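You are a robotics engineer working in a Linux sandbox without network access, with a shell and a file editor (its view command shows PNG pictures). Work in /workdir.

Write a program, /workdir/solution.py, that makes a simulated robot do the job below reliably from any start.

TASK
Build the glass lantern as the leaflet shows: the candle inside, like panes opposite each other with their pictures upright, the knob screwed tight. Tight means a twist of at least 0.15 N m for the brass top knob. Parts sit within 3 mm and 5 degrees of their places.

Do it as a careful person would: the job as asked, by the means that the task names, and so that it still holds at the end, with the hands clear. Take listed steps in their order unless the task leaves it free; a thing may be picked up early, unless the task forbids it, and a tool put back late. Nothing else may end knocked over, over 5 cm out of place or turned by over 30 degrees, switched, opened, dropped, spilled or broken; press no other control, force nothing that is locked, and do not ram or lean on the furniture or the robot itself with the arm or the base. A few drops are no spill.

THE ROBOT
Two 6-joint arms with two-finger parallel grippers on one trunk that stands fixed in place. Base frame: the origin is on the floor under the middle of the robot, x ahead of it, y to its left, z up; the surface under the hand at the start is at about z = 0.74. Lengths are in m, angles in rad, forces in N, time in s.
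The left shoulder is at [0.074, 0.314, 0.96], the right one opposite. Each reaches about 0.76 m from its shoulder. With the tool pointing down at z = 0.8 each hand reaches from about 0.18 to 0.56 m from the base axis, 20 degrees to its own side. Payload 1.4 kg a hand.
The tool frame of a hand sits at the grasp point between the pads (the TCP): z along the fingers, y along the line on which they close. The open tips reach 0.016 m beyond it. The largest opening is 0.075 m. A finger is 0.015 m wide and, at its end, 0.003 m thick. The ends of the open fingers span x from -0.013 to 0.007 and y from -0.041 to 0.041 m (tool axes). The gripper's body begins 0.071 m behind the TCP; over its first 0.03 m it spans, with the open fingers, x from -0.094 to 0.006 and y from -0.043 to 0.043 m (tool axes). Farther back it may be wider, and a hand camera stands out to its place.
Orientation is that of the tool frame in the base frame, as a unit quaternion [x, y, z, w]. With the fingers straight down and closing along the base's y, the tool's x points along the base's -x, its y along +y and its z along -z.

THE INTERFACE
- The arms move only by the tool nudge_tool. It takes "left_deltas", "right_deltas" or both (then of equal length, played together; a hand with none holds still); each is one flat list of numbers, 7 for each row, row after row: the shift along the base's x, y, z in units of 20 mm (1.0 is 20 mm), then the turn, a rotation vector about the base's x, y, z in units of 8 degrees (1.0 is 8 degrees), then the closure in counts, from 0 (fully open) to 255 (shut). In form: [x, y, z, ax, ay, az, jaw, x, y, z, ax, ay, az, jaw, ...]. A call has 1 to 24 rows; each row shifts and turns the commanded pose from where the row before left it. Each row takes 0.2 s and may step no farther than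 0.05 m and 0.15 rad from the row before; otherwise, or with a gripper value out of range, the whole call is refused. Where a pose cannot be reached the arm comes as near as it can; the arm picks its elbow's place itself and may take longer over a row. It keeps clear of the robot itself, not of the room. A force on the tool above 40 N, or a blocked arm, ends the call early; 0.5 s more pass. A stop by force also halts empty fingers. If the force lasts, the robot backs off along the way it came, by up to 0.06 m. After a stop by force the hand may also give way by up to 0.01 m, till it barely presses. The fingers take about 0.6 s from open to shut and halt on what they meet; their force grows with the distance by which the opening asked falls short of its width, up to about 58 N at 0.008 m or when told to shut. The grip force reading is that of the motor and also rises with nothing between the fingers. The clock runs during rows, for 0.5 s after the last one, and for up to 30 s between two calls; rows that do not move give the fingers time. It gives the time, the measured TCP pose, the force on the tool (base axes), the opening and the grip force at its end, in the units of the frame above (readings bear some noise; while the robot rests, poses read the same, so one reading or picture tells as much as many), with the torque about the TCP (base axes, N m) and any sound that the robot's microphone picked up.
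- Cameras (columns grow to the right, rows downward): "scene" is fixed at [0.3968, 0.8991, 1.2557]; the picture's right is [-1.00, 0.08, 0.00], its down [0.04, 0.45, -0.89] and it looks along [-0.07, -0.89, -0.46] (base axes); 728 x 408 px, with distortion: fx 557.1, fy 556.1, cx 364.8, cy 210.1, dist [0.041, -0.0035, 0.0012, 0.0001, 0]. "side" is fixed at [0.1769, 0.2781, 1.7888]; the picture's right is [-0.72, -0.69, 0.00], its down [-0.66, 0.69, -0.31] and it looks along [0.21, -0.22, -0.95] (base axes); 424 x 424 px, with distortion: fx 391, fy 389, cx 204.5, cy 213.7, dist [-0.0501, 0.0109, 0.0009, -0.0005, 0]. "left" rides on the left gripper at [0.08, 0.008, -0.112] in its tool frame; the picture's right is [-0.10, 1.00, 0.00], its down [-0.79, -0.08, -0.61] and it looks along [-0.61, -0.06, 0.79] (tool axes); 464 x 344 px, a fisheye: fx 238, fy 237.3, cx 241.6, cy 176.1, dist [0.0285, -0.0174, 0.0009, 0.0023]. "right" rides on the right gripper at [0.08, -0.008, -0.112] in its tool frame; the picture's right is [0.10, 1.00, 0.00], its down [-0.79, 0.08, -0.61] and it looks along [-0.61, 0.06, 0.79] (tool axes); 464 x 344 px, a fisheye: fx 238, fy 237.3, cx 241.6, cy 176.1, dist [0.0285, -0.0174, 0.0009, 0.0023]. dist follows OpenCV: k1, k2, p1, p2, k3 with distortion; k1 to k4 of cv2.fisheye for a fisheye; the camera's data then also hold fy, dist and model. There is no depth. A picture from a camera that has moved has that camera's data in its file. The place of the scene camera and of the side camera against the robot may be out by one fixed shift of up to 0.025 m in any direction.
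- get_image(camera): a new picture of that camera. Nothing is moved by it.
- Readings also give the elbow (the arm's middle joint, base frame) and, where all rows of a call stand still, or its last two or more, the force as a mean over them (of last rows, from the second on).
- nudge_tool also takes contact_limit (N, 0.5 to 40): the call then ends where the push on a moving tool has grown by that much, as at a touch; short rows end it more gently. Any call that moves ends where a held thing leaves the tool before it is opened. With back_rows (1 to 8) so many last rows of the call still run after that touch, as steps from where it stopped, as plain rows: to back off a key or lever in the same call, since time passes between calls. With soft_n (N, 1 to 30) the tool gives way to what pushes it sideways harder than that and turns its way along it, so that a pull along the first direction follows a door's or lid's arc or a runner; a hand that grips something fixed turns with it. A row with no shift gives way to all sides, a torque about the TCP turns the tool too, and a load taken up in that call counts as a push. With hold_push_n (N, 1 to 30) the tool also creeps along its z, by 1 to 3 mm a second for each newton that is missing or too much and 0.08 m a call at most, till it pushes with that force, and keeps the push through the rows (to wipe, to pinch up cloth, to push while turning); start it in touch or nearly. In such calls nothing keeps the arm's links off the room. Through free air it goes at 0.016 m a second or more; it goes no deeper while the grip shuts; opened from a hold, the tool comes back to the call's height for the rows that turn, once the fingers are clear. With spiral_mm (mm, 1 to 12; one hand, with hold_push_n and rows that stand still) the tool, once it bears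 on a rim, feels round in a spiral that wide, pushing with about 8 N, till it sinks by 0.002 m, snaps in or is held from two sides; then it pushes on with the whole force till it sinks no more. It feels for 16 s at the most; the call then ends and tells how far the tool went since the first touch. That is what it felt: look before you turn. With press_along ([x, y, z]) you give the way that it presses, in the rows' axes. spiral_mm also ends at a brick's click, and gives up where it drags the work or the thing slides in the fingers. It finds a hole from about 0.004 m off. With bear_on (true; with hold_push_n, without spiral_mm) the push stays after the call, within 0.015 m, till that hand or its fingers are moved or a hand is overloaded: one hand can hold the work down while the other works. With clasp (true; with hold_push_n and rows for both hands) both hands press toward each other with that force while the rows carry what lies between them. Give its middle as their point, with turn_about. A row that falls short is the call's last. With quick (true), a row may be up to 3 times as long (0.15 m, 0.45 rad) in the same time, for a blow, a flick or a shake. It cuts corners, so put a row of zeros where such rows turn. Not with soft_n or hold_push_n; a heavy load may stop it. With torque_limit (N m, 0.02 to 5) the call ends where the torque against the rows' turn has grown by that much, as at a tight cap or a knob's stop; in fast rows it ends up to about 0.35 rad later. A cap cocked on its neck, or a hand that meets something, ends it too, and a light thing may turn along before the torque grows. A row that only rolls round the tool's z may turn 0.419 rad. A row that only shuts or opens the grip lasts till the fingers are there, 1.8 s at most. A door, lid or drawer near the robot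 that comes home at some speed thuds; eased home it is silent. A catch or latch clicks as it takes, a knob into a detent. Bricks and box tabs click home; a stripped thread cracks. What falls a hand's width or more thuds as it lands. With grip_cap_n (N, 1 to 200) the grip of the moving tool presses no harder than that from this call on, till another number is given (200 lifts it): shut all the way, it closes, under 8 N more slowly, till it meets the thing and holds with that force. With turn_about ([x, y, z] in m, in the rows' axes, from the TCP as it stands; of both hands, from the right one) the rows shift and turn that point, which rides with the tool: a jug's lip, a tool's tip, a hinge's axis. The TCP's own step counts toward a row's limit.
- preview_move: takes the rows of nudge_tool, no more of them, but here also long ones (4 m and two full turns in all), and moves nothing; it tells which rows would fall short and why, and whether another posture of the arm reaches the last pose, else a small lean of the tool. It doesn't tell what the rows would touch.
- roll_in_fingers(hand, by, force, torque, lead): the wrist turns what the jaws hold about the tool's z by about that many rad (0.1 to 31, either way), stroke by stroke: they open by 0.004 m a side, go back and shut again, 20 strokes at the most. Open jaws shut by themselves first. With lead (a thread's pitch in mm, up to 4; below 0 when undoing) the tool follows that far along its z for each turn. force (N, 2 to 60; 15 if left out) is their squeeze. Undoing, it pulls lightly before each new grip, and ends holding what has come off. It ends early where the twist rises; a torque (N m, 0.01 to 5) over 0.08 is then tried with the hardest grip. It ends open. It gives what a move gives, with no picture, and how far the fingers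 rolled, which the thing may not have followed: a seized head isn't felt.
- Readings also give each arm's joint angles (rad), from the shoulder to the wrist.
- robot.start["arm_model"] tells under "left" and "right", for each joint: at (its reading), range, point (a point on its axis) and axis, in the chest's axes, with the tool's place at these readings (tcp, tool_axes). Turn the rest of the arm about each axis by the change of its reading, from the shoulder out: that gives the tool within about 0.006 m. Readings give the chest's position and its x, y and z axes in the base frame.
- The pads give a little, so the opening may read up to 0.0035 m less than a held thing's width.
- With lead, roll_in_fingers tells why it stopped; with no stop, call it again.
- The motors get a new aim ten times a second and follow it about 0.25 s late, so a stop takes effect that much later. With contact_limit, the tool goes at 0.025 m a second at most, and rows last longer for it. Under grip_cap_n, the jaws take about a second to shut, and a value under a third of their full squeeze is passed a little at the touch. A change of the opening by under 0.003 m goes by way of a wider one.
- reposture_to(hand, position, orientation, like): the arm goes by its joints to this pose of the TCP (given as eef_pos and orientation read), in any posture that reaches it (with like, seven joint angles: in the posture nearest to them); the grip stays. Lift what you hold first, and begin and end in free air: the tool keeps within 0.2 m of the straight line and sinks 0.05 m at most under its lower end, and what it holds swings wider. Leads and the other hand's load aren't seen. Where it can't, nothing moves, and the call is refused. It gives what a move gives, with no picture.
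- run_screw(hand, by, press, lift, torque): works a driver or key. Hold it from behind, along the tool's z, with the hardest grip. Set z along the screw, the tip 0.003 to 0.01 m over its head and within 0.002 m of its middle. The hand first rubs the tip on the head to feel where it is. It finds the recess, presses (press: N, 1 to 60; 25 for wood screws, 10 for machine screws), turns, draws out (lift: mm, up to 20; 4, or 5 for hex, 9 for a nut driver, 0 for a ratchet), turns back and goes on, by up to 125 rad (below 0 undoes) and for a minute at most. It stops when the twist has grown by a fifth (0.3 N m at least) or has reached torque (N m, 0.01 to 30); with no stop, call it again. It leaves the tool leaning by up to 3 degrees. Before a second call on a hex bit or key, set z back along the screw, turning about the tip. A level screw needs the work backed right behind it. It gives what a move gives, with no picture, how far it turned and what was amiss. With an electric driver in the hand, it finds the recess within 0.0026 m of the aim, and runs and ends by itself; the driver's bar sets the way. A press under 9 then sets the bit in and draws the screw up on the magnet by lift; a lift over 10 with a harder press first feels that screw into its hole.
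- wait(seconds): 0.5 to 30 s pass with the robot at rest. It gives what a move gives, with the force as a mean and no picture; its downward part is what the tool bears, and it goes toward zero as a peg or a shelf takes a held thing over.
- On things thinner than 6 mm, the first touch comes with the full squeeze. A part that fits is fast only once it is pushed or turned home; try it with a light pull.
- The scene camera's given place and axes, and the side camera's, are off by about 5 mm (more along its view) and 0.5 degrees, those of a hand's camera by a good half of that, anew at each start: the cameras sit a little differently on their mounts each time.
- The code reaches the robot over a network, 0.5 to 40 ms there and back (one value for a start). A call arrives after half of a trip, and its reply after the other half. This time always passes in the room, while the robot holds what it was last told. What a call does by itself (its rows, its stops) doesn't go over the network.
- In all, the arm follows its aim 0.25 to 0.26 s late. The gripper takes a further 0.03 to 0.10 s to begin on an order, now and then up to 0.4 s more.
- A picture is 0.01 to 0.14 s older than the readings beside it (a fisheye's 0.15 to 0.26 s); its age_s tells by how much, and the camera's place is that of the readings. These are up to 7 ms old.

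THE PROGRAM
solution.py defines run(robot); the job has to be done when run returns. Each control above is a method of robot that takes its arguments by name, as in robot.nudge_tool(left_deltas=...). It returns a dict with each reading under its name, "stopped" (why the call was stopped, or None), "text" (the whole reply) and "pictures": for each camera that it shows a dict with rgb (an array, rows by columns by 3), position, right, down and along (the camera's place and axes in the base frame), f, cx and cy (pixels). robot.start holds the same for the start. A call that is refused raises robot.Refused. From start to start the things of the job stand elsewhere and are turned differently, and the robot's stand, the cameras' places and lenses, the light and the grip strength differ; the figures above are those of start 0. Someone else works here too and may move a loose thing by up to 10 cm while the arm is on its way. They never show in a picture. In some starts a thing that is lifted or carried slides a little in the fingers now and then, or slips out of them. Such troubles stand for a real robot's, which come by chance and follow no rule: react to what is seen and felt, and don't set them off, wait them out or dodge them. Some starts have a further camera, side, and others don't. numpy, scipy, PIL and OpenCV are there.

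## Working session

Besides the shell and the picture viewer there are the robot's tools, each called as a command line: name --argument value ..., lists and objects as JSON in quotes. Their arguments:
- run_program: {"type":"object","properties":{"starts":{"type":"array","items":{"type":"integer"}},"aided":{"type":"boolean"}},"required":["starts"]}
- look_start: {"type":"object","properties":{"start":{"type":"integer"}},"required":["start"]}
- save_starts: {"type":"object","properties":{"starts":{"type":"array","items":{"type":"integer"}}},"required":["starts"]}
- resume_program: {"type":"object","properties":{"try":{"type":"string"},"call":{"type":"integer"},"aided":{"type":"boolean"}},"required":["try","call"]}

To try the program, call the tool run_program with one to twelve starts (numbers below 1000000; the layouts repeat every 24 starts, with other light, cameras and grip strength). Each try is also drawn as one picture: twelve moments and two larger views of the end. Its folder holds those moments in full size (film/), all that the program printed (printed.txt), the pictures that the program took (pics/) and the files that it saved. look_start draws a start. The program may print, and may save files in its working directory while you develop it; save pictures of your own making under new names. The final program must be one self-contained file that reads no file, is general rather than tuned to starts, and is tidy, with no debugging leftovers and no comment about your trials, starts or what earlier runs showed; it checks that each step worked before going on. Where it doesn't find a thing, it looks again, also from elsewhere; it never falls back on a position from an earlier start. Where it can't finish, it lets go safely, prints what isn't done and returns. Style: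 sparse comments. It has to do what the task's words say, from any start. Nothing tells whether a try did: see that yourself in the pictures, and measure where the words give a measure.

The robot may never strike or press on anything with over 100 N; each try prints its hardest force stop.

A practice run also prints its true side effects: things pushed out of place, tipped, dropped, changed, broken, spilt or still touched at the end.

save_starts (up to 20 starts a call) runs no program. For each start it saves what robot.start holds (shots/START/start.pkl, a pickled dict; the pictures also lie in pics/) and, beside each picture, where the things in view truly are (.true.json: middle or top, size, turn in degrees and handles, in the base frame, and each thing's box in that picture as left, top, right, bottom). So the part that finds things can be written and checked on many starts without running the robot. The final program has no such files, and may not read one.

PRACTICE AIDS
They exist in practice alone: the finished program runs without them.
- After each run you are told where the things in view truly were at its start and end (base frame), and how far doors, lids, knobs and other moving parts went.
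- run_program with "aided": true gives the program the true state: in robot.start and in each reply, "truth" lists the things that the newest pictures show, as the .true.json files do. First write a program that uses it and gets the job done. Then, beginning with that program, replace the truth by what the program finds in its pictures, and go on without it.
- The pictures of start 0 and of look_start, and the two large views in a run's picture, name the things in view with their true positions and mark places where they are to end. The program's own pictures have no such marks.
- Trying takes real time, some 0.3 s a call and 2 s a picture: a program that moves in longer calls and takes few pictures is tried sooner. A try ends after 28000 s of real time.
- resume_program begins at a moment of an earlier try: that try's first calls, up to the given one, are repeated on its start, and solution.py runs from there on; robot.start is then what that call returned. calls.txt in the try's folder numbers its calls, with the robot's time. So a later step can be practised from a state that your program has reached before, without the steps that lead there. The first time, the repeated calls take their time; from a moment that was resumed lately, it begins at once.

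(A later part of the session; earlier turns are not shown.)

```bash
cd /workdir; cat src/g_bench.py src/h_hands.py
```

```text
# ---------------------------------------------------------------- the bench

# Hand poses: the arm's inward swing, radius, height, and the hand's inward turn, outward tilt and roll (degrees).
SURVEY = [(-25, 0.28, 0.97, 0, -10, 0), (-15, 0.44, 0.96, 0, 20, 0), (0, 0.36, 0.96, 50, 0, 0), (15, 0.44, 0.96, 0, 20, 0),
          (20, 0.26, 0.97, 0, -10, 0), (42, 0.46, 0.96, 0, 25, 0), (45, 0.4, 0.96, -60, 10, -20), (50, 0.36, 0.96, 40, -10, 20)]
PARKED = (-45, 0.2, 0.98, 0, 0, 0)
RACK_ROW = (-0.096, -0.032, 0.032, 0.096)


def spot(arm, swing, radius, height, turn, tilt, roll):
    a = -arm.side * rad(swing)
    R = rz(a - arm.side * rad(turn)) @ ry(-rad(tilt)) @ rx(arm.side * rad(roll)) @ DOWN
    return pose(R, [0.06 + radius * np.cos(a), 0.3 * arm.side + radius * np.sin(a), height])


def fixture(name, *bodies):
    shape = Shape(None, 1)
    shape.solids = [Solid(points) for points in bodies]
    return Thing(name, shape, np.eye(4))


class Hand:
    """Points that stand for a hand and what it holds, each with the room that it needs."""

    def __init__(self, jaw, shape=None, grip=None):
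        fine = [FINGER_RIND[s] + s * jaw / 2 * Y for s in (-1, 1)] + ([apply(grip, shape.rind)] if shape else [])
        self.points = np.vstack(fine + [HAND_RIND])
        self.room = np.r_[np.zeros(sum(map(len, fine))), np.full(len(HAND_RIND), 0.005), np.full(4, 0.05)]


class Bench:
    """Both arms, what they know of the things on the table, and their ways among them."""

    def __init__(self, robot):
        self.robot, self.random = robot, np.random.default_rng(0)
        self.left, self.right = self.arms = Arm(robot, 'left'), Arm(robot, 'right')
        self.left.other, self.right.other = self.right, self.left
        self.calibration, self.surveyed, self.placed = None, False, False
        self.things, self.boards = [], []
        self.fixtures = [fixture('trunk', corners((-0.3, -0.425, 0.79), (0.155, 0.425, 0.85)), corners((-0.2, -0.1, 0.8), (0.1, 0.1, 1.5)))]

    # ---- moving

    def limbs(self, arm, q):
        joints = apply(arm.frame, chain(arm.side, q + arm.errors[:6])[0])
        return np.array([joints[2] + t * (joints[3] - joints[2]) for t in (0.5, 0.75, 1)] + [joints[4]])

    def clearance(self, arm, q, hand, skip=None, alone=True):
        """The least gap, up to 3 cm, between the arm at these joint readings and anything else; alone, the other arm is parked."""
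        points = np.vstack([apply(arm.tool(q), hand.points), self.limbs(arm, q)])
        joints, _, tool = chain(arm.side, q)
        own = norm(np.linspace(joints[1], joints[2], 12) - apply(tool, CAMERA.centre), axis=1).min() - 0.066
        least = min(0.03, own, (points[:, 2] - hand.room).min() - TABLE)
        low, high = points[:-4].min(0) - 0.04, points[:-4].max(0) + 0.04
        for thing in self.things + self.boards + self.fixtures:
            box = apply(thing.pose, thing.shape.hull)
            if thing not in (skip, arm.held) and (box.min(0) < high).all() and (box.max(0) > low).all():
                least = min(least, (thing.distance(points) - hand.room).min())
        other = arm.other
        if not alone and norm(other.tool()[:3, 3] - (low + high) / 2) < 0.5:
            bulk = np.vstack([self.limbs(other, other.q), apply(other.tool(), np.array([[-0.05, 0, -0.11], [0.06, 0, -0.12], [0, 0, -0.03]]))])
            least = min(least, (norm(points[:, None] - bulk, axis=2).min(1) - hand.room).min() - 0.07)
        return least

    @staticmethod
    def steps(arm, a, b, stride):
        A, M, B = (chain(arm.side, q)[2] for q in (a, (a + b) / 2, b))
        length = norm((A - M)[:3, 3]) + norm((B - M)[:3, 3])
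        count = int(max(length / stride, norm(b - a) / (3 * stride))) + 1
        return [a + (b - a) * (k + 1) / count for k in range(count)]

    def route(self, arm, goal):
        """Joint readings to pass through so that nothing is touched."""
        hand = Hand(max(arm.opening, arm.jaw), arm.held and arm.held.shape, arm.grip)
        ends = [(q, self.clearance(arm, q, hand, alone=False) - 0.002) for q in (arm.q, goal)]

        def clear(q):
            return self.clearance(arm, q, hand, alone=False) > min([0.02] + [gap + 0.04 * max(0, norm(q - end) - 0.04) for end, gap in ends])

        def free(a, b):
            steps = self.steps(arm, a, b, 0.012)
            return all(clear(steps[k]) for k in self.random.permutation(len(steps)))

        if free(arm.q, goal):
            return [goal]
        trees = [[arm.q]], [[goal]]
        for k in range(600):
            own, other = trees[k % 2], trees[1 - k % 2]
            centre = arm.q + (goal - arm.q) * self.random.uniform() if k % 3 else own[0][0]
            q = np.clip(centre + self.random.normal(0, 0.12 + k / 1200, 6) - [0, 0.08, 0.08, -0.1, 0, 0], LOWEST + [0.05, 0.05, 0.25, 0.05, 0.05, 0.05], HIGHEST - 0.05)
            nearest = min(own, key=lambda way: norm(way[-1] - q))
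            if clear(q) and free(nearest[-1], q):
                own.append(nearest + [q])
                for way in sorted(other, key=lambda way: norm(way[-1] - q))[:2]:
                    if free(q, way[-1]):
                        way = (own[-1] + way[::-1])[::-1 if k % 2 else 1]
                        for i in range(len(way) - 2, 0, -1):
                            way = way[:i] + way[i + 1:] if free(way[i - 1], way[i + 1]) else way
                        return way[1:]
        raise Trouble('no free way for the %s arm' % arm.name)

    def travel(self, arm, T, alone=True):
        goal = arm.solve(T)
        if leeway(goal) < -0.03:
            raise Trouble('out of reach for the %s arm' % arm.name)
        if alone and not arm.other.parked:
            self.park(arm.other)
        arm.parked, way = False, [arm.q] + self.route(arm, goal)
        path = []
        for a, b in zip(way, way[1:]):
            path += self.steps(arm, a, b, 0.02 if arm.held else 0.035) + [b]
        if not arm.follow(path):
            raise Trouble('the %s arm was stopped on its way' % arm.name)

    def park(self, arm):
        self.travel(arm, spot(arm, *PARKED), alone=False)
        arm.parked = True

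    # ---- looking

    def others(self, thing):
        return [other for other in self.things + self.boards[:1] if other is not thing and norm(other.middle - thing.middle) < 0.3]

    def viewpoints(self, arm, things, distances, rises, worth=lambda way: 1):
        """Hand poses from which the things show well, the best first; worth rates the direction towards the camera."""
        centre, found = np.mean([thing.middle for thing in things], 0), []
        homeward = np.arctan2(0.3 * arm.side - centre[1], 0.06 - centre[0])
        marks = [(apply(thing.pose, thing.shape.rind[::len(thing.shape.rind) // 25]), self.others(thing)) for thing in things]
        for swing, rise, distance in itertools.product(rad(np.arange(-90, 91, 18)), rad(rises), distances):
            way = rz(homeward + swing) @ ry(-rise) @ X
            eye, shown = centre + distance * way, None
            for roll in rad([0, -45, 45, -90, 90]):
                R = rot(roll * way) @ rz(homeward + swing + np.pi) @ ry(rise - rad(73)) @ DOWN
                T = pose(R, eye - R @ arm.mount[:3, 3])
                q = arm.solve(T)
                if leeway(q) > 0.05:
                    shown = shown or [~hidden(points, eye, others) for points, others in marks]
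                    view = arm.foresee(q)
                    seen = [(view.sees(points) & free).mean() for (points, _), free in zip(marks, shown)]
                    found.append(((min(seen) + np.mean(seen)) * worth(way) / np.sqrt(distance) - abs(roll) / 30, T))
        hand = Hand(FULL_OPENING, arm.held and arm.held.shape, arm.grip)
        return (T for _, T in sorted(found, key=lambda item: -item[0]) if self.clearance(arm, arm.solve(T), hand) > 0.02)

    def look_at(self, arm, thing, distance, count):
        """Pictures of the thing from different sides."""
        views, tried, arm.jaw = [], [], arm.jaw if arm.held else FULL_OPENING
        for T in self.viewpoints(arm, [thing], (distance, 1.2 * distance), (40, 55, 70), lambda way: 1 + way[2] / 2):
            if all(norm((T @ arm.mount)[:3, 3] - eye) > 0.3 * distance for eye in tried):
                tried.append((T @ arm.mount)[:3, 3])
                with contextlib.suppress(Trouble):
                    self.travel(arm, T)
                    views.append(arm.look())
                if len(views) == count or len(tried) > count + 3:
                    break
        return views

    def nearest_arm(self, thing):
        return min((arm for arm in self.arms if not arm.held), key=lambda arm: norm(arm.middle - thing.middle))

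    def resight(self, thing, views, half=0.008):
        """Refits a loose thing near its known place; tells whether it is there."""
        shape, others = thing.shape, self.others(thing)
        starts = [levelled(thing.pose) if lean(thing.pose) < 0.08 and shape not in PANES else thing.pose]
        starts += resting(shape, thing.middle, self.boards) if shape.folds > 4 and len(views) > 1 else []
        fit = search(views, shape, starts, half, None, others) if views else None
        if not fit or fit.score < 0.25:
            return False
        found = wick_up(views, fit.pose) if shape is CANDLE and lean(fit.pose) > 1 and len(views) > 1 else fit.pose
        thing.pose, thing.lost = aligned(found, thing.pose, shape.folds), False
        return True

    def inspect(self, thing):
        return self.resight(thing, self.look_at(self.nearest_arm(thing), thing, 0.13 + 0.5 * norm(np.ptp(thing.shape.hull, axis=0)), 2))

    def sweep(self, arm):
        """Pictures of the arm's side of the table, from new places each time."""
        jitter, views, arm.jaw, arm.swept = arm.swept, [], FULL_OPENING, True
        for place in SURVEY:
            T = spot(arm, *place + jitter * self.random.uniform(-1, 1, 6) * [8, 0.02, 0, 10, 0, 0])
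            if self.clearance(arm, arm.solve(T), Hand(FULL_OPENING)) > 0.02 and leeway(arm.solve(T)) > -0.03:
                with contextlib.suppress(Trouble):
                    self.travel(arm, T)
                    views.append(arm.look())
        return views

    def locate(self, thing, views):
        """Searches the views for a thing that may lie anywhere; tells whether something like it shows."""
        others = [other for other in self.things if other is not thing and not other.lost]
        fit = find_part(views, thing.shape, others, self.boards, self.depth)
        if fit and fit.score > 0.15:
            thing.pose = fit.pose
        return bool(fit and fit.score > 0.15)

    def refit_boards(self, views):
        """Follows the boards, and with the rack what stands in it."""
        for board in self.boards:
            near = showing(views, board.shape, board.pose, 4, least=0.3)
            fit = near and search(near, board.shape, [board.pose], 0.11, [0.01, 0.01, 0.001, 0.003, 0.003, 0.1])
            if fit and fit.score > 0.3:
                for thing in self.posts + self.panes:
                    if thing.seat is None and lean(thing.pose) < 0.2 and board.distance(thing.pose[:3, 3]) < 0.002:
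                        thing.pose = fit.pose @ inv(board.pose) @ thing.pose
                board.pose = fit.pose

    def find(self, thing):
        """Looks for a lost thing: near its last place first, then all over the table."""
        views = self.look_at(self.nearest_arm(thing), thing, 0.27, 3)
        for arm in [None] + [arm for arm in self.arms if not arm.held] * 2:
            views += self.sweep(arm) if arm else []
            self.refit_boards(views)
            if self.resight(thing, showing(views, thing.shape, thing.pose, 3, self.others(thing), 0.3)) and self.inspect(thing):
                return
            if self.locate(thing, views) and self.inspect(thing):
                return
        thing.lose('cannot be found')

    def calibrate(self, views):
        """Finds the plinth and the roof, and from their sightings the errors of both arms."""
        self.calibration, self.plinth, self.roof, sightings = Calibration(self.arms), Thing('plinth', PLINTH), Thing('roof', ROOF), []
        for arm in self.arms:
            own = [view for view in views if view.arm is arm]
            arm.find_fingers(own[:5])
            arm.tint = table_tint(own)
            for place in blobs(own, 'dark', TABLE + 0.024, 0.14, 3):
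                for view in showing(own, PLINTH, shift(*place[:2], TABLE), 5, least=0.7):
                    fits = [(sight_slab(view, thing.shape, place, 0.04), thing) for thing in (self.plinth, self.roof)]
                    fit, thing = max(fits, key=lambda item: item[0].match)
                    if fit.match > 0.78 and fit.count > 200:
                        sightings.append((view, thing, fit))
        for view, thing, fit in sorted(sightings, key=lambda item: (item[1] is self.roof, -item[2].match)):
            if thing.pose is None or norm((fit.pose - thing.pose)[:3, 3]) < 0.1:
                self.calibration.add(view, thing, fit)
        for view in views:
            view.place()
        if self.plinth.pose is None or self.roof.pose is None:
            raise Trouble('the plinth or the roof does not show')

    def survey(self):
        """Looks over the table with both hands and finds all parts."""
        views = self.sweep(self.left) + self.sweep(self.right)
        self.calibrate(views)
        self.boards = [Thing(name, shape, fit.pose) for name, shape, fit in zip(('rack', 'board'), (RACK, BOARD), find_boards(views))]
        rack = self.boards[0].pose
        self.posts = [Thing('post', POST, rack @ shift(x, -0.08, 0.018)) for x in RACK_ROW]
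        self.panes = [Thing('pane', PANES[0], rack @ pose(ry(0.05) @ rz(np.pi / 2), [x, 0.04, 0.006])) for x in RACK_ROW]
        self.things = [self.plinth, self.roof] + self.posts + self.panes
        oranges = []
        for pane in self.panes:
            near = showing(views, pane.shape, pane.pose, 3, self.others(pane), 0.2)
            oranges.append(np.subtract(*[filling(near, shape, pane.pose, np.zeros((1, 3)), self.others(pane))[0] for shape in PANES]))
        for k in np.argsort(oranges)[:2]:
            self.panes[k].shape = PANES[1]
        x, y = rack[0, 3], rack[1, 3] - 0.3
        self.depth = x - 0.21, x + 0.24
        wedge = [(x + dx, y + dy, z) for dx, z in ((0.19, TABLE), (0.39, TABLE), (0.39, 1.01)) for dy in (-0.25, 0.25)]
        self.fixtures[1:] = [fixture('leaflet', wedge)]
        small = [Thing(*kind, shift(x, y, TABLE)) for kind in (('cup', CUP), ('candle', CANDLE), ('cowl', COWL), ('knob', KNOB))]
        self.cup, self.candle, self.cowl, self.knob = small
        for thing in small:
            thing.lost = not self.locate(thing, views)
            self.things.append(thing)
        for thing in sorted(small, key=lambda thing: thing.middle[1]):
            thing.lost = thing.lost or not self.inspect(thing)
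        self.surveyed = True


# ---------------------------------------------------------------- handling

# Width in the jaws, height of the pads, lowest level for the fingers, the way along which they come and go,
# squeeze, and how far above its seat the part first meets the lantern.
Hold = collections.namedtuple('Hold', 'width height lowest approach force entry')
HOLDS = {
    'plinth': Hold(0.044, 0.02, 0.016, 0.028, 45, 0),
    'cup': Hold(0.052, 0.019, 0.0138, 0.028, 25, 0.012),
    'candle': Hold(0.0404, 0.03, 0.0235, 0.028, 15, 0.0205),
    'post': Hold(0.018, 0.1, 0, 0.042, 30, 0.011),
    'pane': Hold(0.003, 0.093, 0, 0.042, 50, 0.131),
    'roof': Hold(0.04, 0.022, 0.0145, 0.028, 45, 0.011),
    'cowl': Hold(0.056, 0.006, 0.0015, 0.024, 25, 0.026),
    'knob': Hold(0.028, 0.0195, 0.006, 0.024, 25, 0.004),
}
PITCHES = (0, -10, 10, -20, 20, -30, 30, -40, 40, -50, 50)
ACROSS = (90, -90, 70, -70, 110, -110, 125, -125)  # for parts that lie on their side
WATCHED = ('post', 'pane', 'roof')  # the holding hand's camera shows too little of how these go in
HOVER, LIFT = 0.014, 0.025
FIRM, IN_JAWS = (0.002, 3e-4, 1.5e-4, 0.003, 0.002, 0.003), (0.003, 3e-4, 0.002, 0.005, 0.05, 0.005)
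FINGER_PROFILE = np.vstack([part.points for part in FINGERS[1]])
Plan = collections.namedtuple('Plan', 'cost arm grasp lean start end')


def up(height):
    return shift(0, 0, height)


def lifted(T, height):
    """The shift that lifts a thing out of its place: along its axis if it stands, else straight up."""
    return shift(*height * (T[:3, 2] if lean(T) < 0.2 else Z))


def back(T, distance):
    return T @ shift(0, 0, -distance)


def grasps(thing, pitch):
    """Tool poses in the thing's frame, with the jaws closing along its y."""
    hold, R = HOLDS[thing.name], ry(rad(pitch)) @ DOWN
    p = hold.height * Z - R @ [-0.002, 0, 0.008]
    p[2] = max(p[2], hold.lowest - (FINGER_PROFILE @ R[2]).min()) if pitch in PITCHES else p[2]
    if thing.name == 'pane':  # the fingers have to fit between the posts
        return [pose(R, p - (0.022 + 0.00085 * pitch) * X)] * (-40 <= pitch <= 0)
    return [pose(R, p + y * Y) for y in ((-0.048, 0.048) if thing.shape is PLINTH else (0,))]


def jaws_for(thing, gap):
    return min(FULL_OPENING, HOLDS[thing.name].width + gap)


def stance(thing, angle):
    """The thing's pose once the jaws have shut, and the opening to start from; a pane can be tipped towards the robot in its slot."""
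    level = rz(heading(thing.pose))
    T = pose(level @ rx(rad(angle) * np.sign(level[0, 1])), thing.pose[:3, 3]) if thing.name == 'pane' else thing.pose
    return T, jaws_for(thing, 0.016 + 0.24 * norm((T - thing.pose)[:3, 2]))


class Hands(Bench):
    """Picking parts up and putting them down, by sight."""

    def rise(self, thing):
        """How far the thing has to be lifted to come free."""
        aboard = thing is not self.plinth and abs(apply(inv(self.plinth.pose), thing.middle)[:2]).max() < 0.07
        return max(LIFT, aboard * (HOLDS[thing.name].entry + HOVER))

    def best_turn(self, arm, thing, T, jaw, grasp, rise):
        """The turn of the thing's pose T that suits the grasp best, and its cost."""
        options, hand, approach = [], Hand(jaw), HOLDS[thing.name].approach
        for S in turns(thing.shape.folds):
            tool = T @ S @ grasp
            q = arm.solve(tool)
            slack = leeway(q)
            if slack > 0.02:
                slack = min(slack, leeway(arm.solve(lifted(T, rise) @ tool)), leeway(arm.solve(back(tool, approach))))
            if slack > 0.02:
                options.append((0.02 / slack + 0.05 * abs(q[5]) + 2 * abs(tool[2, 1]), T @ S, tool))
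        best = np.inf, None
        for cost, U, tool in sorted(options, key=lambda item: item[0]):
            if cost + 0.2 < best[0] and self.clearance(arm, arm.solve(tool), hand, thing) > 0:
                gap = min(self.clearance(arm, arm.solve(P), hand, thing) for P in (up(0.01) @ tool, back(tool, approach)))
                if gap > 0.002 and cost + 0.002 / min(gap, 0.01) < best[0]:
                    best = cost + 0.002 / min(gap, 0.01), U
        return best

    def plan(self, thing, goal, rise, pitches=PITCHES):
        """The best way for one arm to take the thing from where it is to the goal, or None."""
        best, hull = Plan(np.inf, *[None] * 5), apply(thing.pose, thing.shape.hull)
        sunk = -min(0, hull[:, 2].min() - TABLE, self.boards[1].distance(hull).min())
        for angle, pitch, arm in itertools.product((0, 3, 5, 7) if thing.name == 'pane' else (0,), pitches, self.arms):
            cost, (T, jaw) = abs(pitch) / 60 + angle / 30, stance(thing, angle)
            for grasp in grasps(thing, pitch) if cost + 0.5 < best.cost else ():
                first, start = self.best_turn(arm, thing, up(sunk) @ T, jaw, grasp, self.rise(thing))
                if cost + first < best.cost:
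                    last, end = self.best_turn(arm, thing, goal, jaws_for(thing, 0.016), grasp, rise)
                    best = min(best, Plan(cost + first + last, arm, grasp, angle, start, end), key=lambda plan: plan.cost)
        return best if best.arm else None

    def pick(self, thing, plan):
        """Takes the thing as planned; returns False where it turns out to lie otherwise."""
        arm, hold = plan.arm, HOLDS[thing.name]
        planned = thing.pose = aligned(thing.pose, plan.start, thing.shape.folds)
        tool, arm.jaw = plan.start @ plan.grasp, stance(thing, plan.lean)[1]
        stations = [back(plan.grasp, d) for d in (0.07, 0.055) if leeway(arm.solve(back(tool, d))) > 0.01][:1]
        stations.append(back(plan.grasp, min(0.03, hold.approach)))
        if thing.name == 'pane':  # edge on, it would hardly show
            stations = [shift(0, -0.055 * np.sign(planned[0, 1]), 0) @ back(plan.grasp, hold.approach)]
        for station in stations:
            self.travel(arm, stance(thing, plan.lean)[0] @ station)
            if not self.resight(thing, [arm.look()]):
                thing.lose('is not where it was')
            off = untwist(inv(planned) @ thing.pose)
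            if norm(off[:3]) > 0.008 or norm(off[3:]) > 0.15:
                return False
        start, arm.jaw = stance(thing, plan.lean)
        tool, lift = start @ plan.grasp, lifted(start, self.rise(thing))
        arm.line(tool, lift @ tool, 0.01)
        if thing.name == 'pane':
            self.travel(arm, back(tool, hold.approach))
        for distance in (hold.approach if thing.name == 'pane' else 0.024, 0.012):
            arm.settle(back(tool, distance), 0.0015)
        arm.slide(tool, 0.004)
        arm.settle(tool)
        arm.set_jaw(0, grip_cap_n=hold.force)
        arm.set_jaw(0)
        if not -0.0045 < arm.opening - hold.width < 0.003 or arm.opening < 4e-4:
            self.let_go(arm, jaws_for(thing, 0.03))
            thing.lose('was missed')
        off = untwist(inv(start) @ arm.tool() @ inv(plan.grasp)) * [1, 0, 1, 0, 1, 0]
        arm.held, arm.plan, arm.grip, arm.width = thing, plan, inv(twist(off) @ plan.grasp), arm.opening
        if not arm.slide(lift @ arm.tool(), 0.005):
            raise Trouble('the %s could not be lifted' % thing.name)
        if thing.name not in WATCHED:
            self.sight_held(arm, arm.look(), True)
        return True

    def sight_held(self, arm, view, fresh=False):
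        """Refits the held part, which can slide and pitch in the jaws; only a clearly better match counts as such a slip."""
        thing, tool = arm.held, arm.tool()
        start, others = tool @ arm.grip, self.others(thing)
        fit = Fit([view], thing.shape, start, FIRM, 4, others)
        if not fresh:
            kept = Fit([view], thing.shape, start, FIXED, 1, others)
            fit = fit if fit.match > max(kept.match + 0.06, 0.75 * arm.match) else kept
        if fresh or fit.match < 0.85 * arm.match:
            slips = [(0, 0, 0), (0.004, 0, 0), (-0.004, 0, 0), (0, 0.005, 0), (0, -0.004, 0), (0, 0, 0.07), (0, 0, -0.07)]
            slips += [(x, z, a) for x in (-0.006, 0.006) for z in (0, 0.01) for a in (-0.15, 0, 0.15)] * int(fit.match < 0.4)
            seeds = [tool @ twist([x, 0, z, 0, a, 0]) @ arm.grip for x, z, a in slips]
            best = max((Fit([view], thing.shape, start, IN_JAWS, 8, others, seed) for seed in seeds), key=lambda fit: fit.match)
            doubt = 0.07 + 0.6 / np.sqrt(best.count + 1) + 0.4 * min(0.2, norm(untwist(inv(start) @ best.pose)[3:]))
            if best.match > max(fit.match + doubt, 0.75 * arm.match * (not fresh)) and best.count > 0.7 * fit.count:
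                fit = best
        arm.grip, arm.match, thing.pose = inv(tool) @ fit.pose, fit.match if fresh else arm.match, fit.pose
        return fit

    @staticmethod
    def let_go(arm, opening):
        arm.held = None
        arm.set_jaw(opening)
        ways = [back(arm.tool(), distance) for distance in (0.045, 0.037, 0.03, 0.022, 0.01)]
        arm.slide(next((T for T in ways if leeway(arm.solve(T)) > 0.01), ways[-1]), 0.008)

    def set_down(self, arm, goal):
        """Puts the held part down on a level surface."""
        thing = arm.held
        self.travel(arm, up(LIFT) @ goal @ inv(arm.grip))
        self.sight_held(arm, arm.look(), thing.name in WATCHED)
        tool = goal @ inv(arm.grip)
        arm.slide(up(0.008) @ tool)
        arm.settle(up(0.008) @ tool)
        arm.slide(up(-0.003) @ tool, 0.003)
        self.let_go(arm, jaws_for(thing, 0.012))
        thing.pose = goal
        if not self.resight(thing, [arm.look()]):
            thing.lose('is not where it was put')
```

```bash
cd /workdir; cat src/i_fit.py src/j_job.py
```

```text
# ---------------------------------------------------------------- fitting parts in

POST_SEATS = [S @ shift(0.05, 0.05, 0.026) for S in turns(4)]
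PANE_SEATS = [S @ shift(0, 0.05, 0.026) for S in turns(4)]
CUP_SEAT, CANDLE_SEAT, ROOF_SEAT, COWL_SEAT, KNOB_SEAT = (up(z) for z in (0.014, 0.0175, 0.146, 0.178, 0.194))
THREAD, PITCH = 0.006, 0.001
TIGHT = 0.23  # N m beyond the running friction, well over the 0.15 asked for
Work = collections.namedtuple('Work', 'match quality parts drift debug')


class Fitter(Hands):
    """Lowering a held part into its seat, steered by what the cameras see of both."""

    work_match = 1

    def seated(self):
        return [thing for thing in self.things if thing.seat is not None]

    def set_plinth(self, T):
        self.plinth.pose = T
        for thing in self.seated():
            thing.pose = T @ thing.seat @ thing.play

    def supports(self, thing, seat):
        """The loose parts of the lantern into or onto which this one goes."""
        if thing.name in ('pane', 'roof'):
            return [post for post in self.seated() if post.name == 'post' and norm((post.seat - seat)[:2, 3]) < 0.08]
        return [self.roof] if thing.name in ('cowl', 'knob') else []

    def target(self, thing, seat):
        """The seat's pose, shifted and turned as the tops of its supports stand."""
        supports = self.supports(thing, seat)
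        if not supports:
            return self.plinth.pose @ seat
        due, found = (np.array([apply(inv(seat) @ part.seat @ (part.play if loose else np.eye(4)), part.shape.bounds[1] * Z)
                                for part in supports]) for loose in (False, True))
        turn = np.cross(due, found - due)[:, 2].sum() / ((due[:, :2] ** 2).sum() + 1e-4)
        return self.plinth.pose @ seat @ pose(rz(turn), (found - due).mean(0) * [1, 1, 0])

    def fit_work(self, views, reach, seed=np.eye(4)):
        """One fit of the lantern and its loose parts; a second view may be out of line with the first."""
        was, centre = self.plinth.pose, self.plinth.middle + 0.1 * Z
        base = Link(blend(was, up(TABLE - was[2, 3]) @ levelled(was), 0.2), [0.002, 0.002, 7e-4, 0.004, 0.004, 0.015], seed @ was)
        parts = {self.plinth: [base]}
        for thing in self.seated():
            if thing.name in ('post', 'roof'):
                parts[thing] = [base, Link(thing.seat @ blend(thing.play, np.eye(4), 0.2), [4e-4, 4e-4, 2e-4, 0.004, 0.004, 0.02])]
        if self.roof in parts and self.cowl.seat is not None:
            parts[self.cowl] = parts[self.roof] + [Link(inv(self.roof.seat) @ self.cowl.seat, [3e-4] * 2 + [1e-4] * 4)]
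        drift = [Link(shift(*centre), [0.002] * 3 + [0.008] * 3), Link(shift(*-centre))]
        sights = [(view, thing.shape, drift * (view is not views[0]) + parts[thing], self.others(thing)) for view in views for thing in parts]
        matches, counts = (values.reshape(len(views), -1) for values in adjust(sights, reach)[:2])
        quality = dict(zip(parts, ((matches * counts).sum(0) + 5) / (counts.sum(0) + 10)))
        return Work((matches * counts).sum() / (counts.sum() + 10), quality, parts, drift[0].pose @ drift[1].pose, (sights, matches, counts))

    def sight_work(self, views, fresh=False):
        """Corrects the lantern's pose by the pictures, from several starts if need be; gives how well its parts show."""
        work = self.fit_work(views, 4)
        if fresh or work.match < 0.85 * self.work_match:
            starts = [(8, np.eye(4))] + [(5, shift(*0.005 * S[:3, 0])) for S in turns(6 * (work.match < 0.7))]
            best = max((self.fit_work(views, *start) for start in starts), key=lambda work: work.match)
            work = best if best.match > work.match + 0.02 else work
            self.work_match = work.match
        self.debug = work.debug
        if max(work.quality[self.plinth], work.quality.get(self.roof, 0)) < 0.45:
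            self.plinth.lose('is not where it was')
        for thing, links in list(work.parts.items())[1:]:
            if work.quality[thing] > 0.4:
                thing.play = functools.reduce(np.matmul, [link.pose for link in links[1:]], inv(thing.seat))
        self.set_plinth(work.parts[self.plinth][0].pose)
        for view in views[1:]:
            view.place(inv(work.drift))
        return work.quality

    def watch(self, holder, seat):
        """Brings the free hand to where it sees the held part and its supports from the side."""
        arm, thing = holder.other, holder.held
        lowest, hover = holder.solve(self.plinth.pose @ seat @ inv(holder.grip)), holder.q
        across, hand = holder.tool()[:3, 1], Hand(FULL_OPENING)
        worth = (lambda way: 1) if thing is self.roof else (lambda way: abs(way @ across))
        arm.jaw, places = FULL_OPENING, self.viewpoints(arm, self.supports(thing, seat) + [thing], (0.24, 0.28, 0.33), (10, 22, 34), worth)
        places = (T for T in places if min([self.clearance(arm, arm.solve(T), hand, alone=False) for holder.q in (lowest, hover)]) > 0.015)
        for T in itertools.islice(places, 5):
            with contextlib.suppress(Trouble):
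                return self.travel(arm, T, alone=False)
        raise Trouble('the %s cannot be watched' % thing.name)

    def offset(self, arm, seat, first=False, fresh=False):
        """Looks at the held part and the lantern; gives how the part lies against its seat."""
        thing = arm.held
        views = [arm.look()] + [arm.other.look() for _ in range(thing.name in WATCHED)]
        quality = self.sight_work(views, first)
        for support in self.supports(thing, seat):
            if quality[support] < 0.3 and filling(views, support.shape, support.pose, np.zeros((1, 3)), self.others(support))[0] < 0.35:
                support.lose('has moved')
        if self.sight_held(arm, views[-1], fresh).match < 0.4 and fresh:
            raise Trouble('the %s does not show in the fingers' % thing.name)
        return untwist(inv(self.target(thing, seat)) @ thing.pose)

    def over(self, arm, seat, place):
        """The tool pose that holds the part at a place relative to its seat."""
        return self.target(arm.held, seat) @ shift(*place) @ inv(arm.grip)

    def align(self, arm, seat, aside):
        """Brings the held part just above its entry, set aside along the line of sight, where the pictures tell least."""
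        watched, height = arm.held.name in WATCHED, HOLDS[arm.held.name].entry + 0.005
        self.offset(arm, seat, True, watched)
        miss = aside * unit((inv(self.target(arm.held, seat)) @ arm.tool())[:3, 0] * [1, 1, 0])
        for k in range(4):
            arm.settle(self.over(arm, seat, miss + height * Z), 8e-4, arm.grip[:3, 3])
            off = self.offset(arm, seat, False, watched)
            if norm(off[:2] - miss[:2]) < 0.001 + 1e-4 * k and norm(off[3:]) < 0.012 + 0.003 * k:
                break
        return miss

    def lower(self, arm, seat, miss, attempt):
        """Lowers the held part by stages; tells whether it went home."""
        entry = HOLDS[arm.held.name].entry
        levels = [entry - depth for depth in (0.007, 0.018) if entry > depth] + [-0.005]
        for level in levels:
            arm.slide(self.over(arm, seat, miss + level * Z), 0.002 if level > entry - 0.02 else 0.004, level != levels[0], contact_limit=16)
            if arm.held is self.knob:
                return self.caught(arm)
            off = self.offset(arm, seat)
            if not -0.0035 < off[2] < max(level + 0.0065, min(0.005, 0.6 * entry + 4e-4 * attempt)) or norm(off[3:5]) > 0.06:
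                return False
        return True

    def insert(self, arm, seat):
        thing, entry = arm.held, HOLDS[arm.held.name].entry
        self.travel(arm, self.over(arm, seat, (entry + HOVER) * Z))
        if thing.name in WATCHED:
            self.watch(arm, seat)
        for attempt, aside in enumerate((0, 0, 0.0012, -0.0012, 0.002, -0.002)):
            miss, home = self.align(arm, seat, aside), False
            try:
                home = self.lower(arm, seat, miss, attempt)
            finally:
                if arm.held and not home:
                    rise = entry + 0.008 - (inv(self.target(thing, seat)) @ arm.tool(arm.goal) @ arm.grip)[2, 3]
                    arm.slide(shift(*rise * self.plinth.pose[:3, 2]) @ arm.tool(arm.goal), 0.004, loaded=True)
            if home:
                return
        for support in self.supports(thing, seat):
            support.done = False
        raise Trouble('the %s would not go in' % thing.name)

    def misfit(self, thing, seat, views):
        """How the part lies against a seat, or None if it does not show there."""
        self.sight_work(views)
        due, views = self.target(thing, seat), views[-1:] if thing.name == 'pane' else views
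        fit = Fit(views, thing.shape, due, [0.002] * 3 + [0.02] * 3, 5, self.others(thing))
        return untwist(inv(due) @ fit.pose) if fit.match > 0.4 and fit.count else None

    def sits(self, thing, seat, views=()):
        """Whether a part that no hand holds sits in a seat: by these views, or else as seen from two sides."""
        slack = THREAD * Z * (thing is self.knob)
        if norm((self.plinth.pose @ seat - thing.pose)[:3, 3]) > 0.01 or any(arm.held is thing for arm in self.arms):
            return False
        for again in (False, True):
            views = self.look_at(self.nearest_arm(thing), thing, 0.2, 2) if again else views
            off = self.misfit(thing, seat, views) if views else None
            if off is not None and norm((abs(off[:3]) - slack).clip(0)) < 0.0025 + 5e-4 * again and norm(off[3:5]) < rad(4 + again):
                return True
        return False

    # ---- the knob

    def caught(self, arm):
        """Whether the knob has taken the thread, so that the roof follows a light pull."""
        def heights():
            view = arm.look()
            roof = max((Fit([view], ROOF, self.roof.pose, [0.002] * 3 + [0.01] * 3, 4, self.others(self.roof), up(z) @ self.roof.pose)
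                        for z in (0, 0.003)), key=lambda fit: fit.match)
            return np.array([arm.tool()[2, 3], roof.pose[2, 3]])

        down, low = arm.tool(arm.goal), heights()
        while (rise := arm.tool()[2, 3] - low[0]) < 0.0025 and arm.tool(arm.goal)[2, 3] < low[0] + 0.008:
            arm.slide(up(max(0.0015, low[0] + 0.002 - arm.tool(arm.goal)[2, 3])) @ arm.tool(arm.goal), 0.003, loaded=True)
        follows = (heights() - low)[1] > 0.5 * rise
        if follows:
            arm.slide(down, 0.003, loaded=True)
        return follows

    def screw(self):
        """Runs the knob down its thread stroke by stroke and tightens it."""
        knob, grasp = self.knob, grasps(self.knob, 0)[0]

        def at(angle):
            return self.target(knob, knob.seat) @ pose(rz(-angle), -5e-4 * Z) @ grasp

        def turn(a, b, step, **options):
            return arm.follow([arm.solve(at(angle)) for angle in np.linspace(a, b, int(abs(b - a) / step) + 2)[1:]], True, **options)

        def nearest():
            return min(np.linspace(first, last, 100), key=lambda angle: norm(arm.solve(at(angle)) - arm.q))

        arm = next((arm for arm in self.arms if arm.held is knob), None)
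        if arm is None:
            arm, knob.seat = max(itertools.product(self.arms, [knob.seat @ S for S in turns(12)]),
                                 key=lambda pair: leeway(pair[0].solve(back(self.plinth.pose @ pair[1] @ grasp, 0.02))))
        first, last = (max([0] + list(itertools.takewhile(lambda a: leeway(arm.solve(at(way * a))) > 0.06, np.arange(0.1, 4, 0.1)))) * way
                       for way in (-1, 1))
        gripping, arm.held, running = arm.held is knob, None, []
        if not gripping:
            arm.jaw = jaws_for(knob, 0.02)
            self.travel(arm, back(at(0), HOLDS['knob'].approach))
            self.sight_work([arm.look()], True)
            arm.settle(back(at(0), 0.02))
            arm.slide(at(0), 0.004)
        for _ in range(int(2 * np.pi * THREAD / PITCH * 1.6 / max(last - first, 1)) + 2):
            free = not gripping or turn(nearest(), last, 0.08, rest=0, torque_limit=0.12)
            running += [arm.torque[2]] * (free and gripping)
            arm.set_jaw(jaws_for(knob, 0.014))
            turn(nearest(), first, 0.14)
            arm.settle(at(first))
            off = self.misfit(knob, knob.seat, [arm.look()])
            if off is None:
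                self.let_go(arm, FULL_OPENING)
                knob.lose('does not show between the fingers')
            knob.seat = knob.seat @ up(off[2])
            home, gripping, twists = not free and knob.seat[2, 3] < KNOB_SEAT[2, 3] + 0.0018, True, [0]
            arm.settle(at(first))
            arm.set_jaw(0, grip_cap_n=50 if home else 20)
            for angle in np.arange(first, min(last, first + 1.2), 0.04) if home else ():
                turn(angle, angle + 0.04, 0.04, rest=3)
                twists.append(arm.torque[2] - np.median(running or [0.05]))
                if np.mean(twists[-2:]) > TIGHT:
                    return self.let_go(arm, jaws_for(knob, 0.02))
        self.let_go(arm, FULL_OPENING)
        raise Trouble('the knob does not come tight')


# ---------------------------------------------------------------- the job

class Builder(Fitter):
    def reach(self, arm, thing, T, pitches):
        """How easily the arm brings the thing down to T, obstacles aside."""
        rise = max(HOLDS[thing.name].entry + HOVER, HOLDS[thing.name].approach)
        return max(min(leeway(arm.solve(up(h) @ T @ S @ grasps(thing, pitch)[0])) for h in (0, rise)) - abs(pitch) / 400
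                   for pitch in pitches for S in turns(min(4, thing.shape.folds)))

    def stroke(self, x, y):
        """How far a hand could turn above the knob of a lantern that stood here."""
        above, grasp = shift(x, y, TABLE + HOLDS['knob'].approach) @ KNOB_SEAT, grasps(self.knob, 0)[0]
        return max(sum(leeway(arm.solve(above @ S @ grasp)) > 0.04 for S in turns(12)) for arm in self.arms) * np.pi / 6

    def in_way(self, thing, site):
        """How far the thing keeps from the plinth's edge, were the plinth at the site."""
        outline = apply(inv(site) @ thing.pose, thing.shape.rind)[:, :2]
        return abs(outline).max(1).min() - 0.07

    def sites(self):
        """Places for the lantern with room around them and within easy reach, the best first."""
        found, small, stroke = [], [self.cup, self.candle, self.cowl, self.knob], functools.cache(self.stroke)
        for x, y, yaw in itertools.product(np.arange(0.25, 0.44, 0.015), np.arange(-0.09, 0.22, 0.015), rad(np.arange(0, 90, 15))):
            T = pose(rz(yaw), [x, y, TABLE])
            room = min(0.03, apply(T, PLINTH.hull)[:, 0].min() - self.depth[0] + 0.015, self.in_way(self.roof, T))
            room = min([room] + [self.in_way(board, T) for board in self.boards if room > 0.008])
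            if room > 0.008 and stroke(x, y):
                ease = min(self.reach(self.left, self.panes[0], T @ seat, (0, -20, -40)) for seat in PANE_SEATS)
                ease = min(ease, self.reach(self.right, self.roof, T @ ROOF_SEAT, (0, -20, 20)), 0.2) + 0.04 * min(stroke(x, y), 3.5)
                crowd = [thing for thing in small if self.in_way(thing, T) < 0.022]
                found.append((ease + 2 * room - 0.03 * len(crowd) - 0.03 * norm((T - self.plinth.pose)[:3, 3]), ease, room, crowd, T))
        return sorted(found, key=lambda item: -item[0])

    def spots(self, thing, site):
        """Free level places for a part, those that both arms reach best first."""
        found, radius = [], 0.07 if thing.shape is POST else thing.shape.bounds[1][0]
        for x, y in itertools.product(np.arange(self.depth[0] + radius + 0.025, 0.56, 0.02), np.arange(-0.45, 0.3, 0.02)):
            place = np.array([x, y, TABLE + 0.011])
            rack, board = (board.distance(place - 0.005 * Z)[0] for board in self.boards)
            inside = (self.boards[1].shape.bounds[1] - abs(apply(inv(self.boards[1].pose), place)))[:2].min()
            room = min(other.distance(place + 0.008 * Z)[0] for other in self.things + self.fixtures[1:] if other is not thing)
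            room = min(room, rack, abs(apply(inv(site), place)[:2]).max() - 0.09, board + 0.01 if inside < 0 else inside + 0.02) - radius
            if room > 0.022:
                cost = max(np.hypot(x - 0.06, y - 0.3), np.hypot(x - 0.06, y + 0.3)) - min(room, 0.05)
                found.append((cost, shift(x, y, TABLE + 0.012 * (inside > 0))))
        return [T for _, T in sorted(found, key=lambda item: item[0])]

    def fetch(self, thing, goal, rise, pitches=PITCHES):
        """Picks the thing up with a grasp that suits the goal too, or returns None if there is no such grasp."""
        for arm in self.arms:
            if arm.held is thing:
                end = self.best_turn(arm, thing, goal, jaws_for(thing, 0.016), arm.plan.grasp, rise)[1]
                return None if end is None else arm.plan._replace(end=end)
            if arm.held:
                self.set_down(arm, arm.plan.start)
        for _ in range(4):
            plan = self.plan(thing, goal, rise, pitches)
            if plan is None or self.pick(thing, plan):
                return plan
        raise Trouble('the %s keeps moving' % thing.name)

    def stage(self, thing, site, suits=lambda: True):
        """Moves the thing to a free spot: one that suits, or else one from which more can be done."""
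        def stands_up():
            return suits() or thing.shape.folds > 4 and self.plan(thing, spots[0], LIFT)

        spots = [T for T in self.spots(thing, site) if norm((T - thing.pose)[:3, 3]) > 0.05]
        spots = spots[:20] + spots[20::max(1, len(spots) // 40)]
        rounds = [(spots, PITCHES, suits), (spots, PITCHES, lambda: True)] * (thing.shape.folds > 4 and bool(self.plan(thing, thing.pose, LIFT)))
        if lean(thing.pose) > 1:
            rounds.append(([T @ S @ lying(thing.shape) for T in spots[::3] for S in turns(8)], ACROSS, stands_up))
        for goals, pitches, good in rounds:
            for T in goals:
                thing.pose, was = T, thing.pose
                worthwhile, thing.pose = good(), was
                plan = worthwhile and self.fetch(thing, T, LIFT, pitches)
                if plan:
                    return self.set_down(plan.arm, plan.end)
        raise Trouble('there is no way to carry the %s' % thing.name)

    def place_plinth(self):
        """Clears a site and moves the plinth there; both arms then take their bearings on it."""
        for *_, crowd, site in self.sites()[:12]:
            if self.plan(self.plinth, site, LIFT):
                break
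        for thing in crowd:
            self.stage(thing, site)
        plan = self.fetch(self.plinth, site, LIFT)
        if plan is None:
            raise Trouble('there is no way to carry the plinth')
        self.set_down(plan.arm, plan.end)
        for view in self.look_at(self.left, self.plinth, 0.26, 3) + self.look_at(self.right, self.plinth, 0.26, 2):
            view.place()
            fit = search([view], PLINTH, [self.plinth.pose], 0.01, [0.01] * 3 + [0.05] * 3, self.others(self.plinth))
            if fit.match > 0.75:
                self.calibration.add(view, self.plinth, fit)
        self.sides, self.placed = self.choose_sides(), True

    def bring(self, thing, seat):
        """Picks the part up for its seat, by way of free spots where one grasp will not do."""
        task = thing, self.plinth.pose @ seat, HOLDS[thing.name].entry + HOVER, (0,) if thing is self.knob else PITCHES
        for hop in range(4):
            plan = self.fetch(*task)
            if plan:
                return plan
            self.stage(thing, self.plinth.pose, lambda: self.plan(*task))
        raise Trouble('there is no way to carry the %s' % thing.name)

    def fit_in(self, thing, seat):
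        seat = aligned(seat, inv(self.plinth.pose) @ thing.pose, thing.shape.folds)
        if not self.sits(thing, seat):
            thing.seat, plan = None, self.bring(thing, seat)
            arm, seat = plan.arm, aligned(seat, inv(self.plinth.pose) @ plan.end, thing.shape.folds)
            self.insert(arm, seat)
            if thing is not self.knob:
                self.let_go(arm, jaws_for(thing, 0.012))
                thing.pose = self.plinth.pose @ seat
                if not self.sits(thing, seat, [arm.look()] + [arm.other.look() for _ in range(thing.name in WATCHED)]):
                    thing.lose('does not sit in its place')
        thing.seat, thing.pose = seat, self.plinth.pose @ seat
        if thing is self.knob:
            self.screw()
        thing.done = True

    def choose_sides(self):
        """The panes' seats, like ones opposite; the pane that is hardest to reach has first choice."""
        far, things = self.panes[-1], self.things
        self.things = [thing for thing in things if thing not in self.panes]
        plans = [self.plan(far, self.plinth.pose @ seat, HOLDS['pane'].entry + HOVER) for seat in PANE_SEATS]
        self.things, first = things, np.argmin([plan.cost if plan else np.inf for plan in plans])
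        order = sorted(self.panes[::-1], key=lambda pane: pane.shape is not far.shape)
        return [PANE_SEATS[(first + (0, 2, 1, 3)[order.index(pane)]) % 4] for pane in self.panes]

    def agenda(self):
        """The leaflet's steps, in their order, each until it is done: what it is called and how it goes."""
        while not self.surveyed:
            yield 'finding the parts', self.survey
        while not self.placed:
            yield 'the plinth', self.place_plinth
        parts = [(self.cup, CUP_SEAT), (self.candle, CANDLE_SEAT), *zip(self.posts, POST_SEATS), *zip(self.panes, self.sides),
                 (self.roof, ROOF_SEAT), (self.cowl, COWL_SEAT), (self.knob, KNOB_SEAT @ up(THREAD))]
        while todo := [(thing, seat) for thing, seat in parts if not thing.done]:
            yield 'the ' + todo[0][0].name, functools.partial(self.fit_in, *todo[0])

    def attempt(self, step):
        """Looks for whatever has gone astray, then takes the step."""
        for thing in self.things:
            if thing.lost:
                self.find(thing)
                self.set_plinth(self.plinth.pose)
        step()

    def build(self):
        """Works through the agenda; returns what could not be done, if anything."""
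        failures = collections.Counter()
        for name, step in self.agenda():
            try:
                self.attempt(step)
            except (Trouble, self.robot.Refused) as trouble:
                failures.update([name, (name, str(trouble))])
                if failures[name] > 7 or failures[name, str(trouble)] > 3:
                    return '%s and all steps after it, as %s' % (name, trouble)
                print('Trying again: %s.' % trouble)

    def withdraw(self):
        """Puts back whatever is still held and takes the hands away."""
        for arm in sorted(self.arms, key=lambda arm: arm.held is not None):
            try:
                if arm.held:
                    self.set_down(arm, arm.plan.start)
                self.park(arm)
            except (Trouble, self.robot.Refused) as trouble:
                print('The %s hand is not clear: %s.' % (arm.name, trouble))


def run(robot):
    builder = Builder(robot)
    undone = builder.build()
    builder.withdraw()
    print('Not done: %s.' % undone if undone else 'The lantern is built and its knob is tight.')
```

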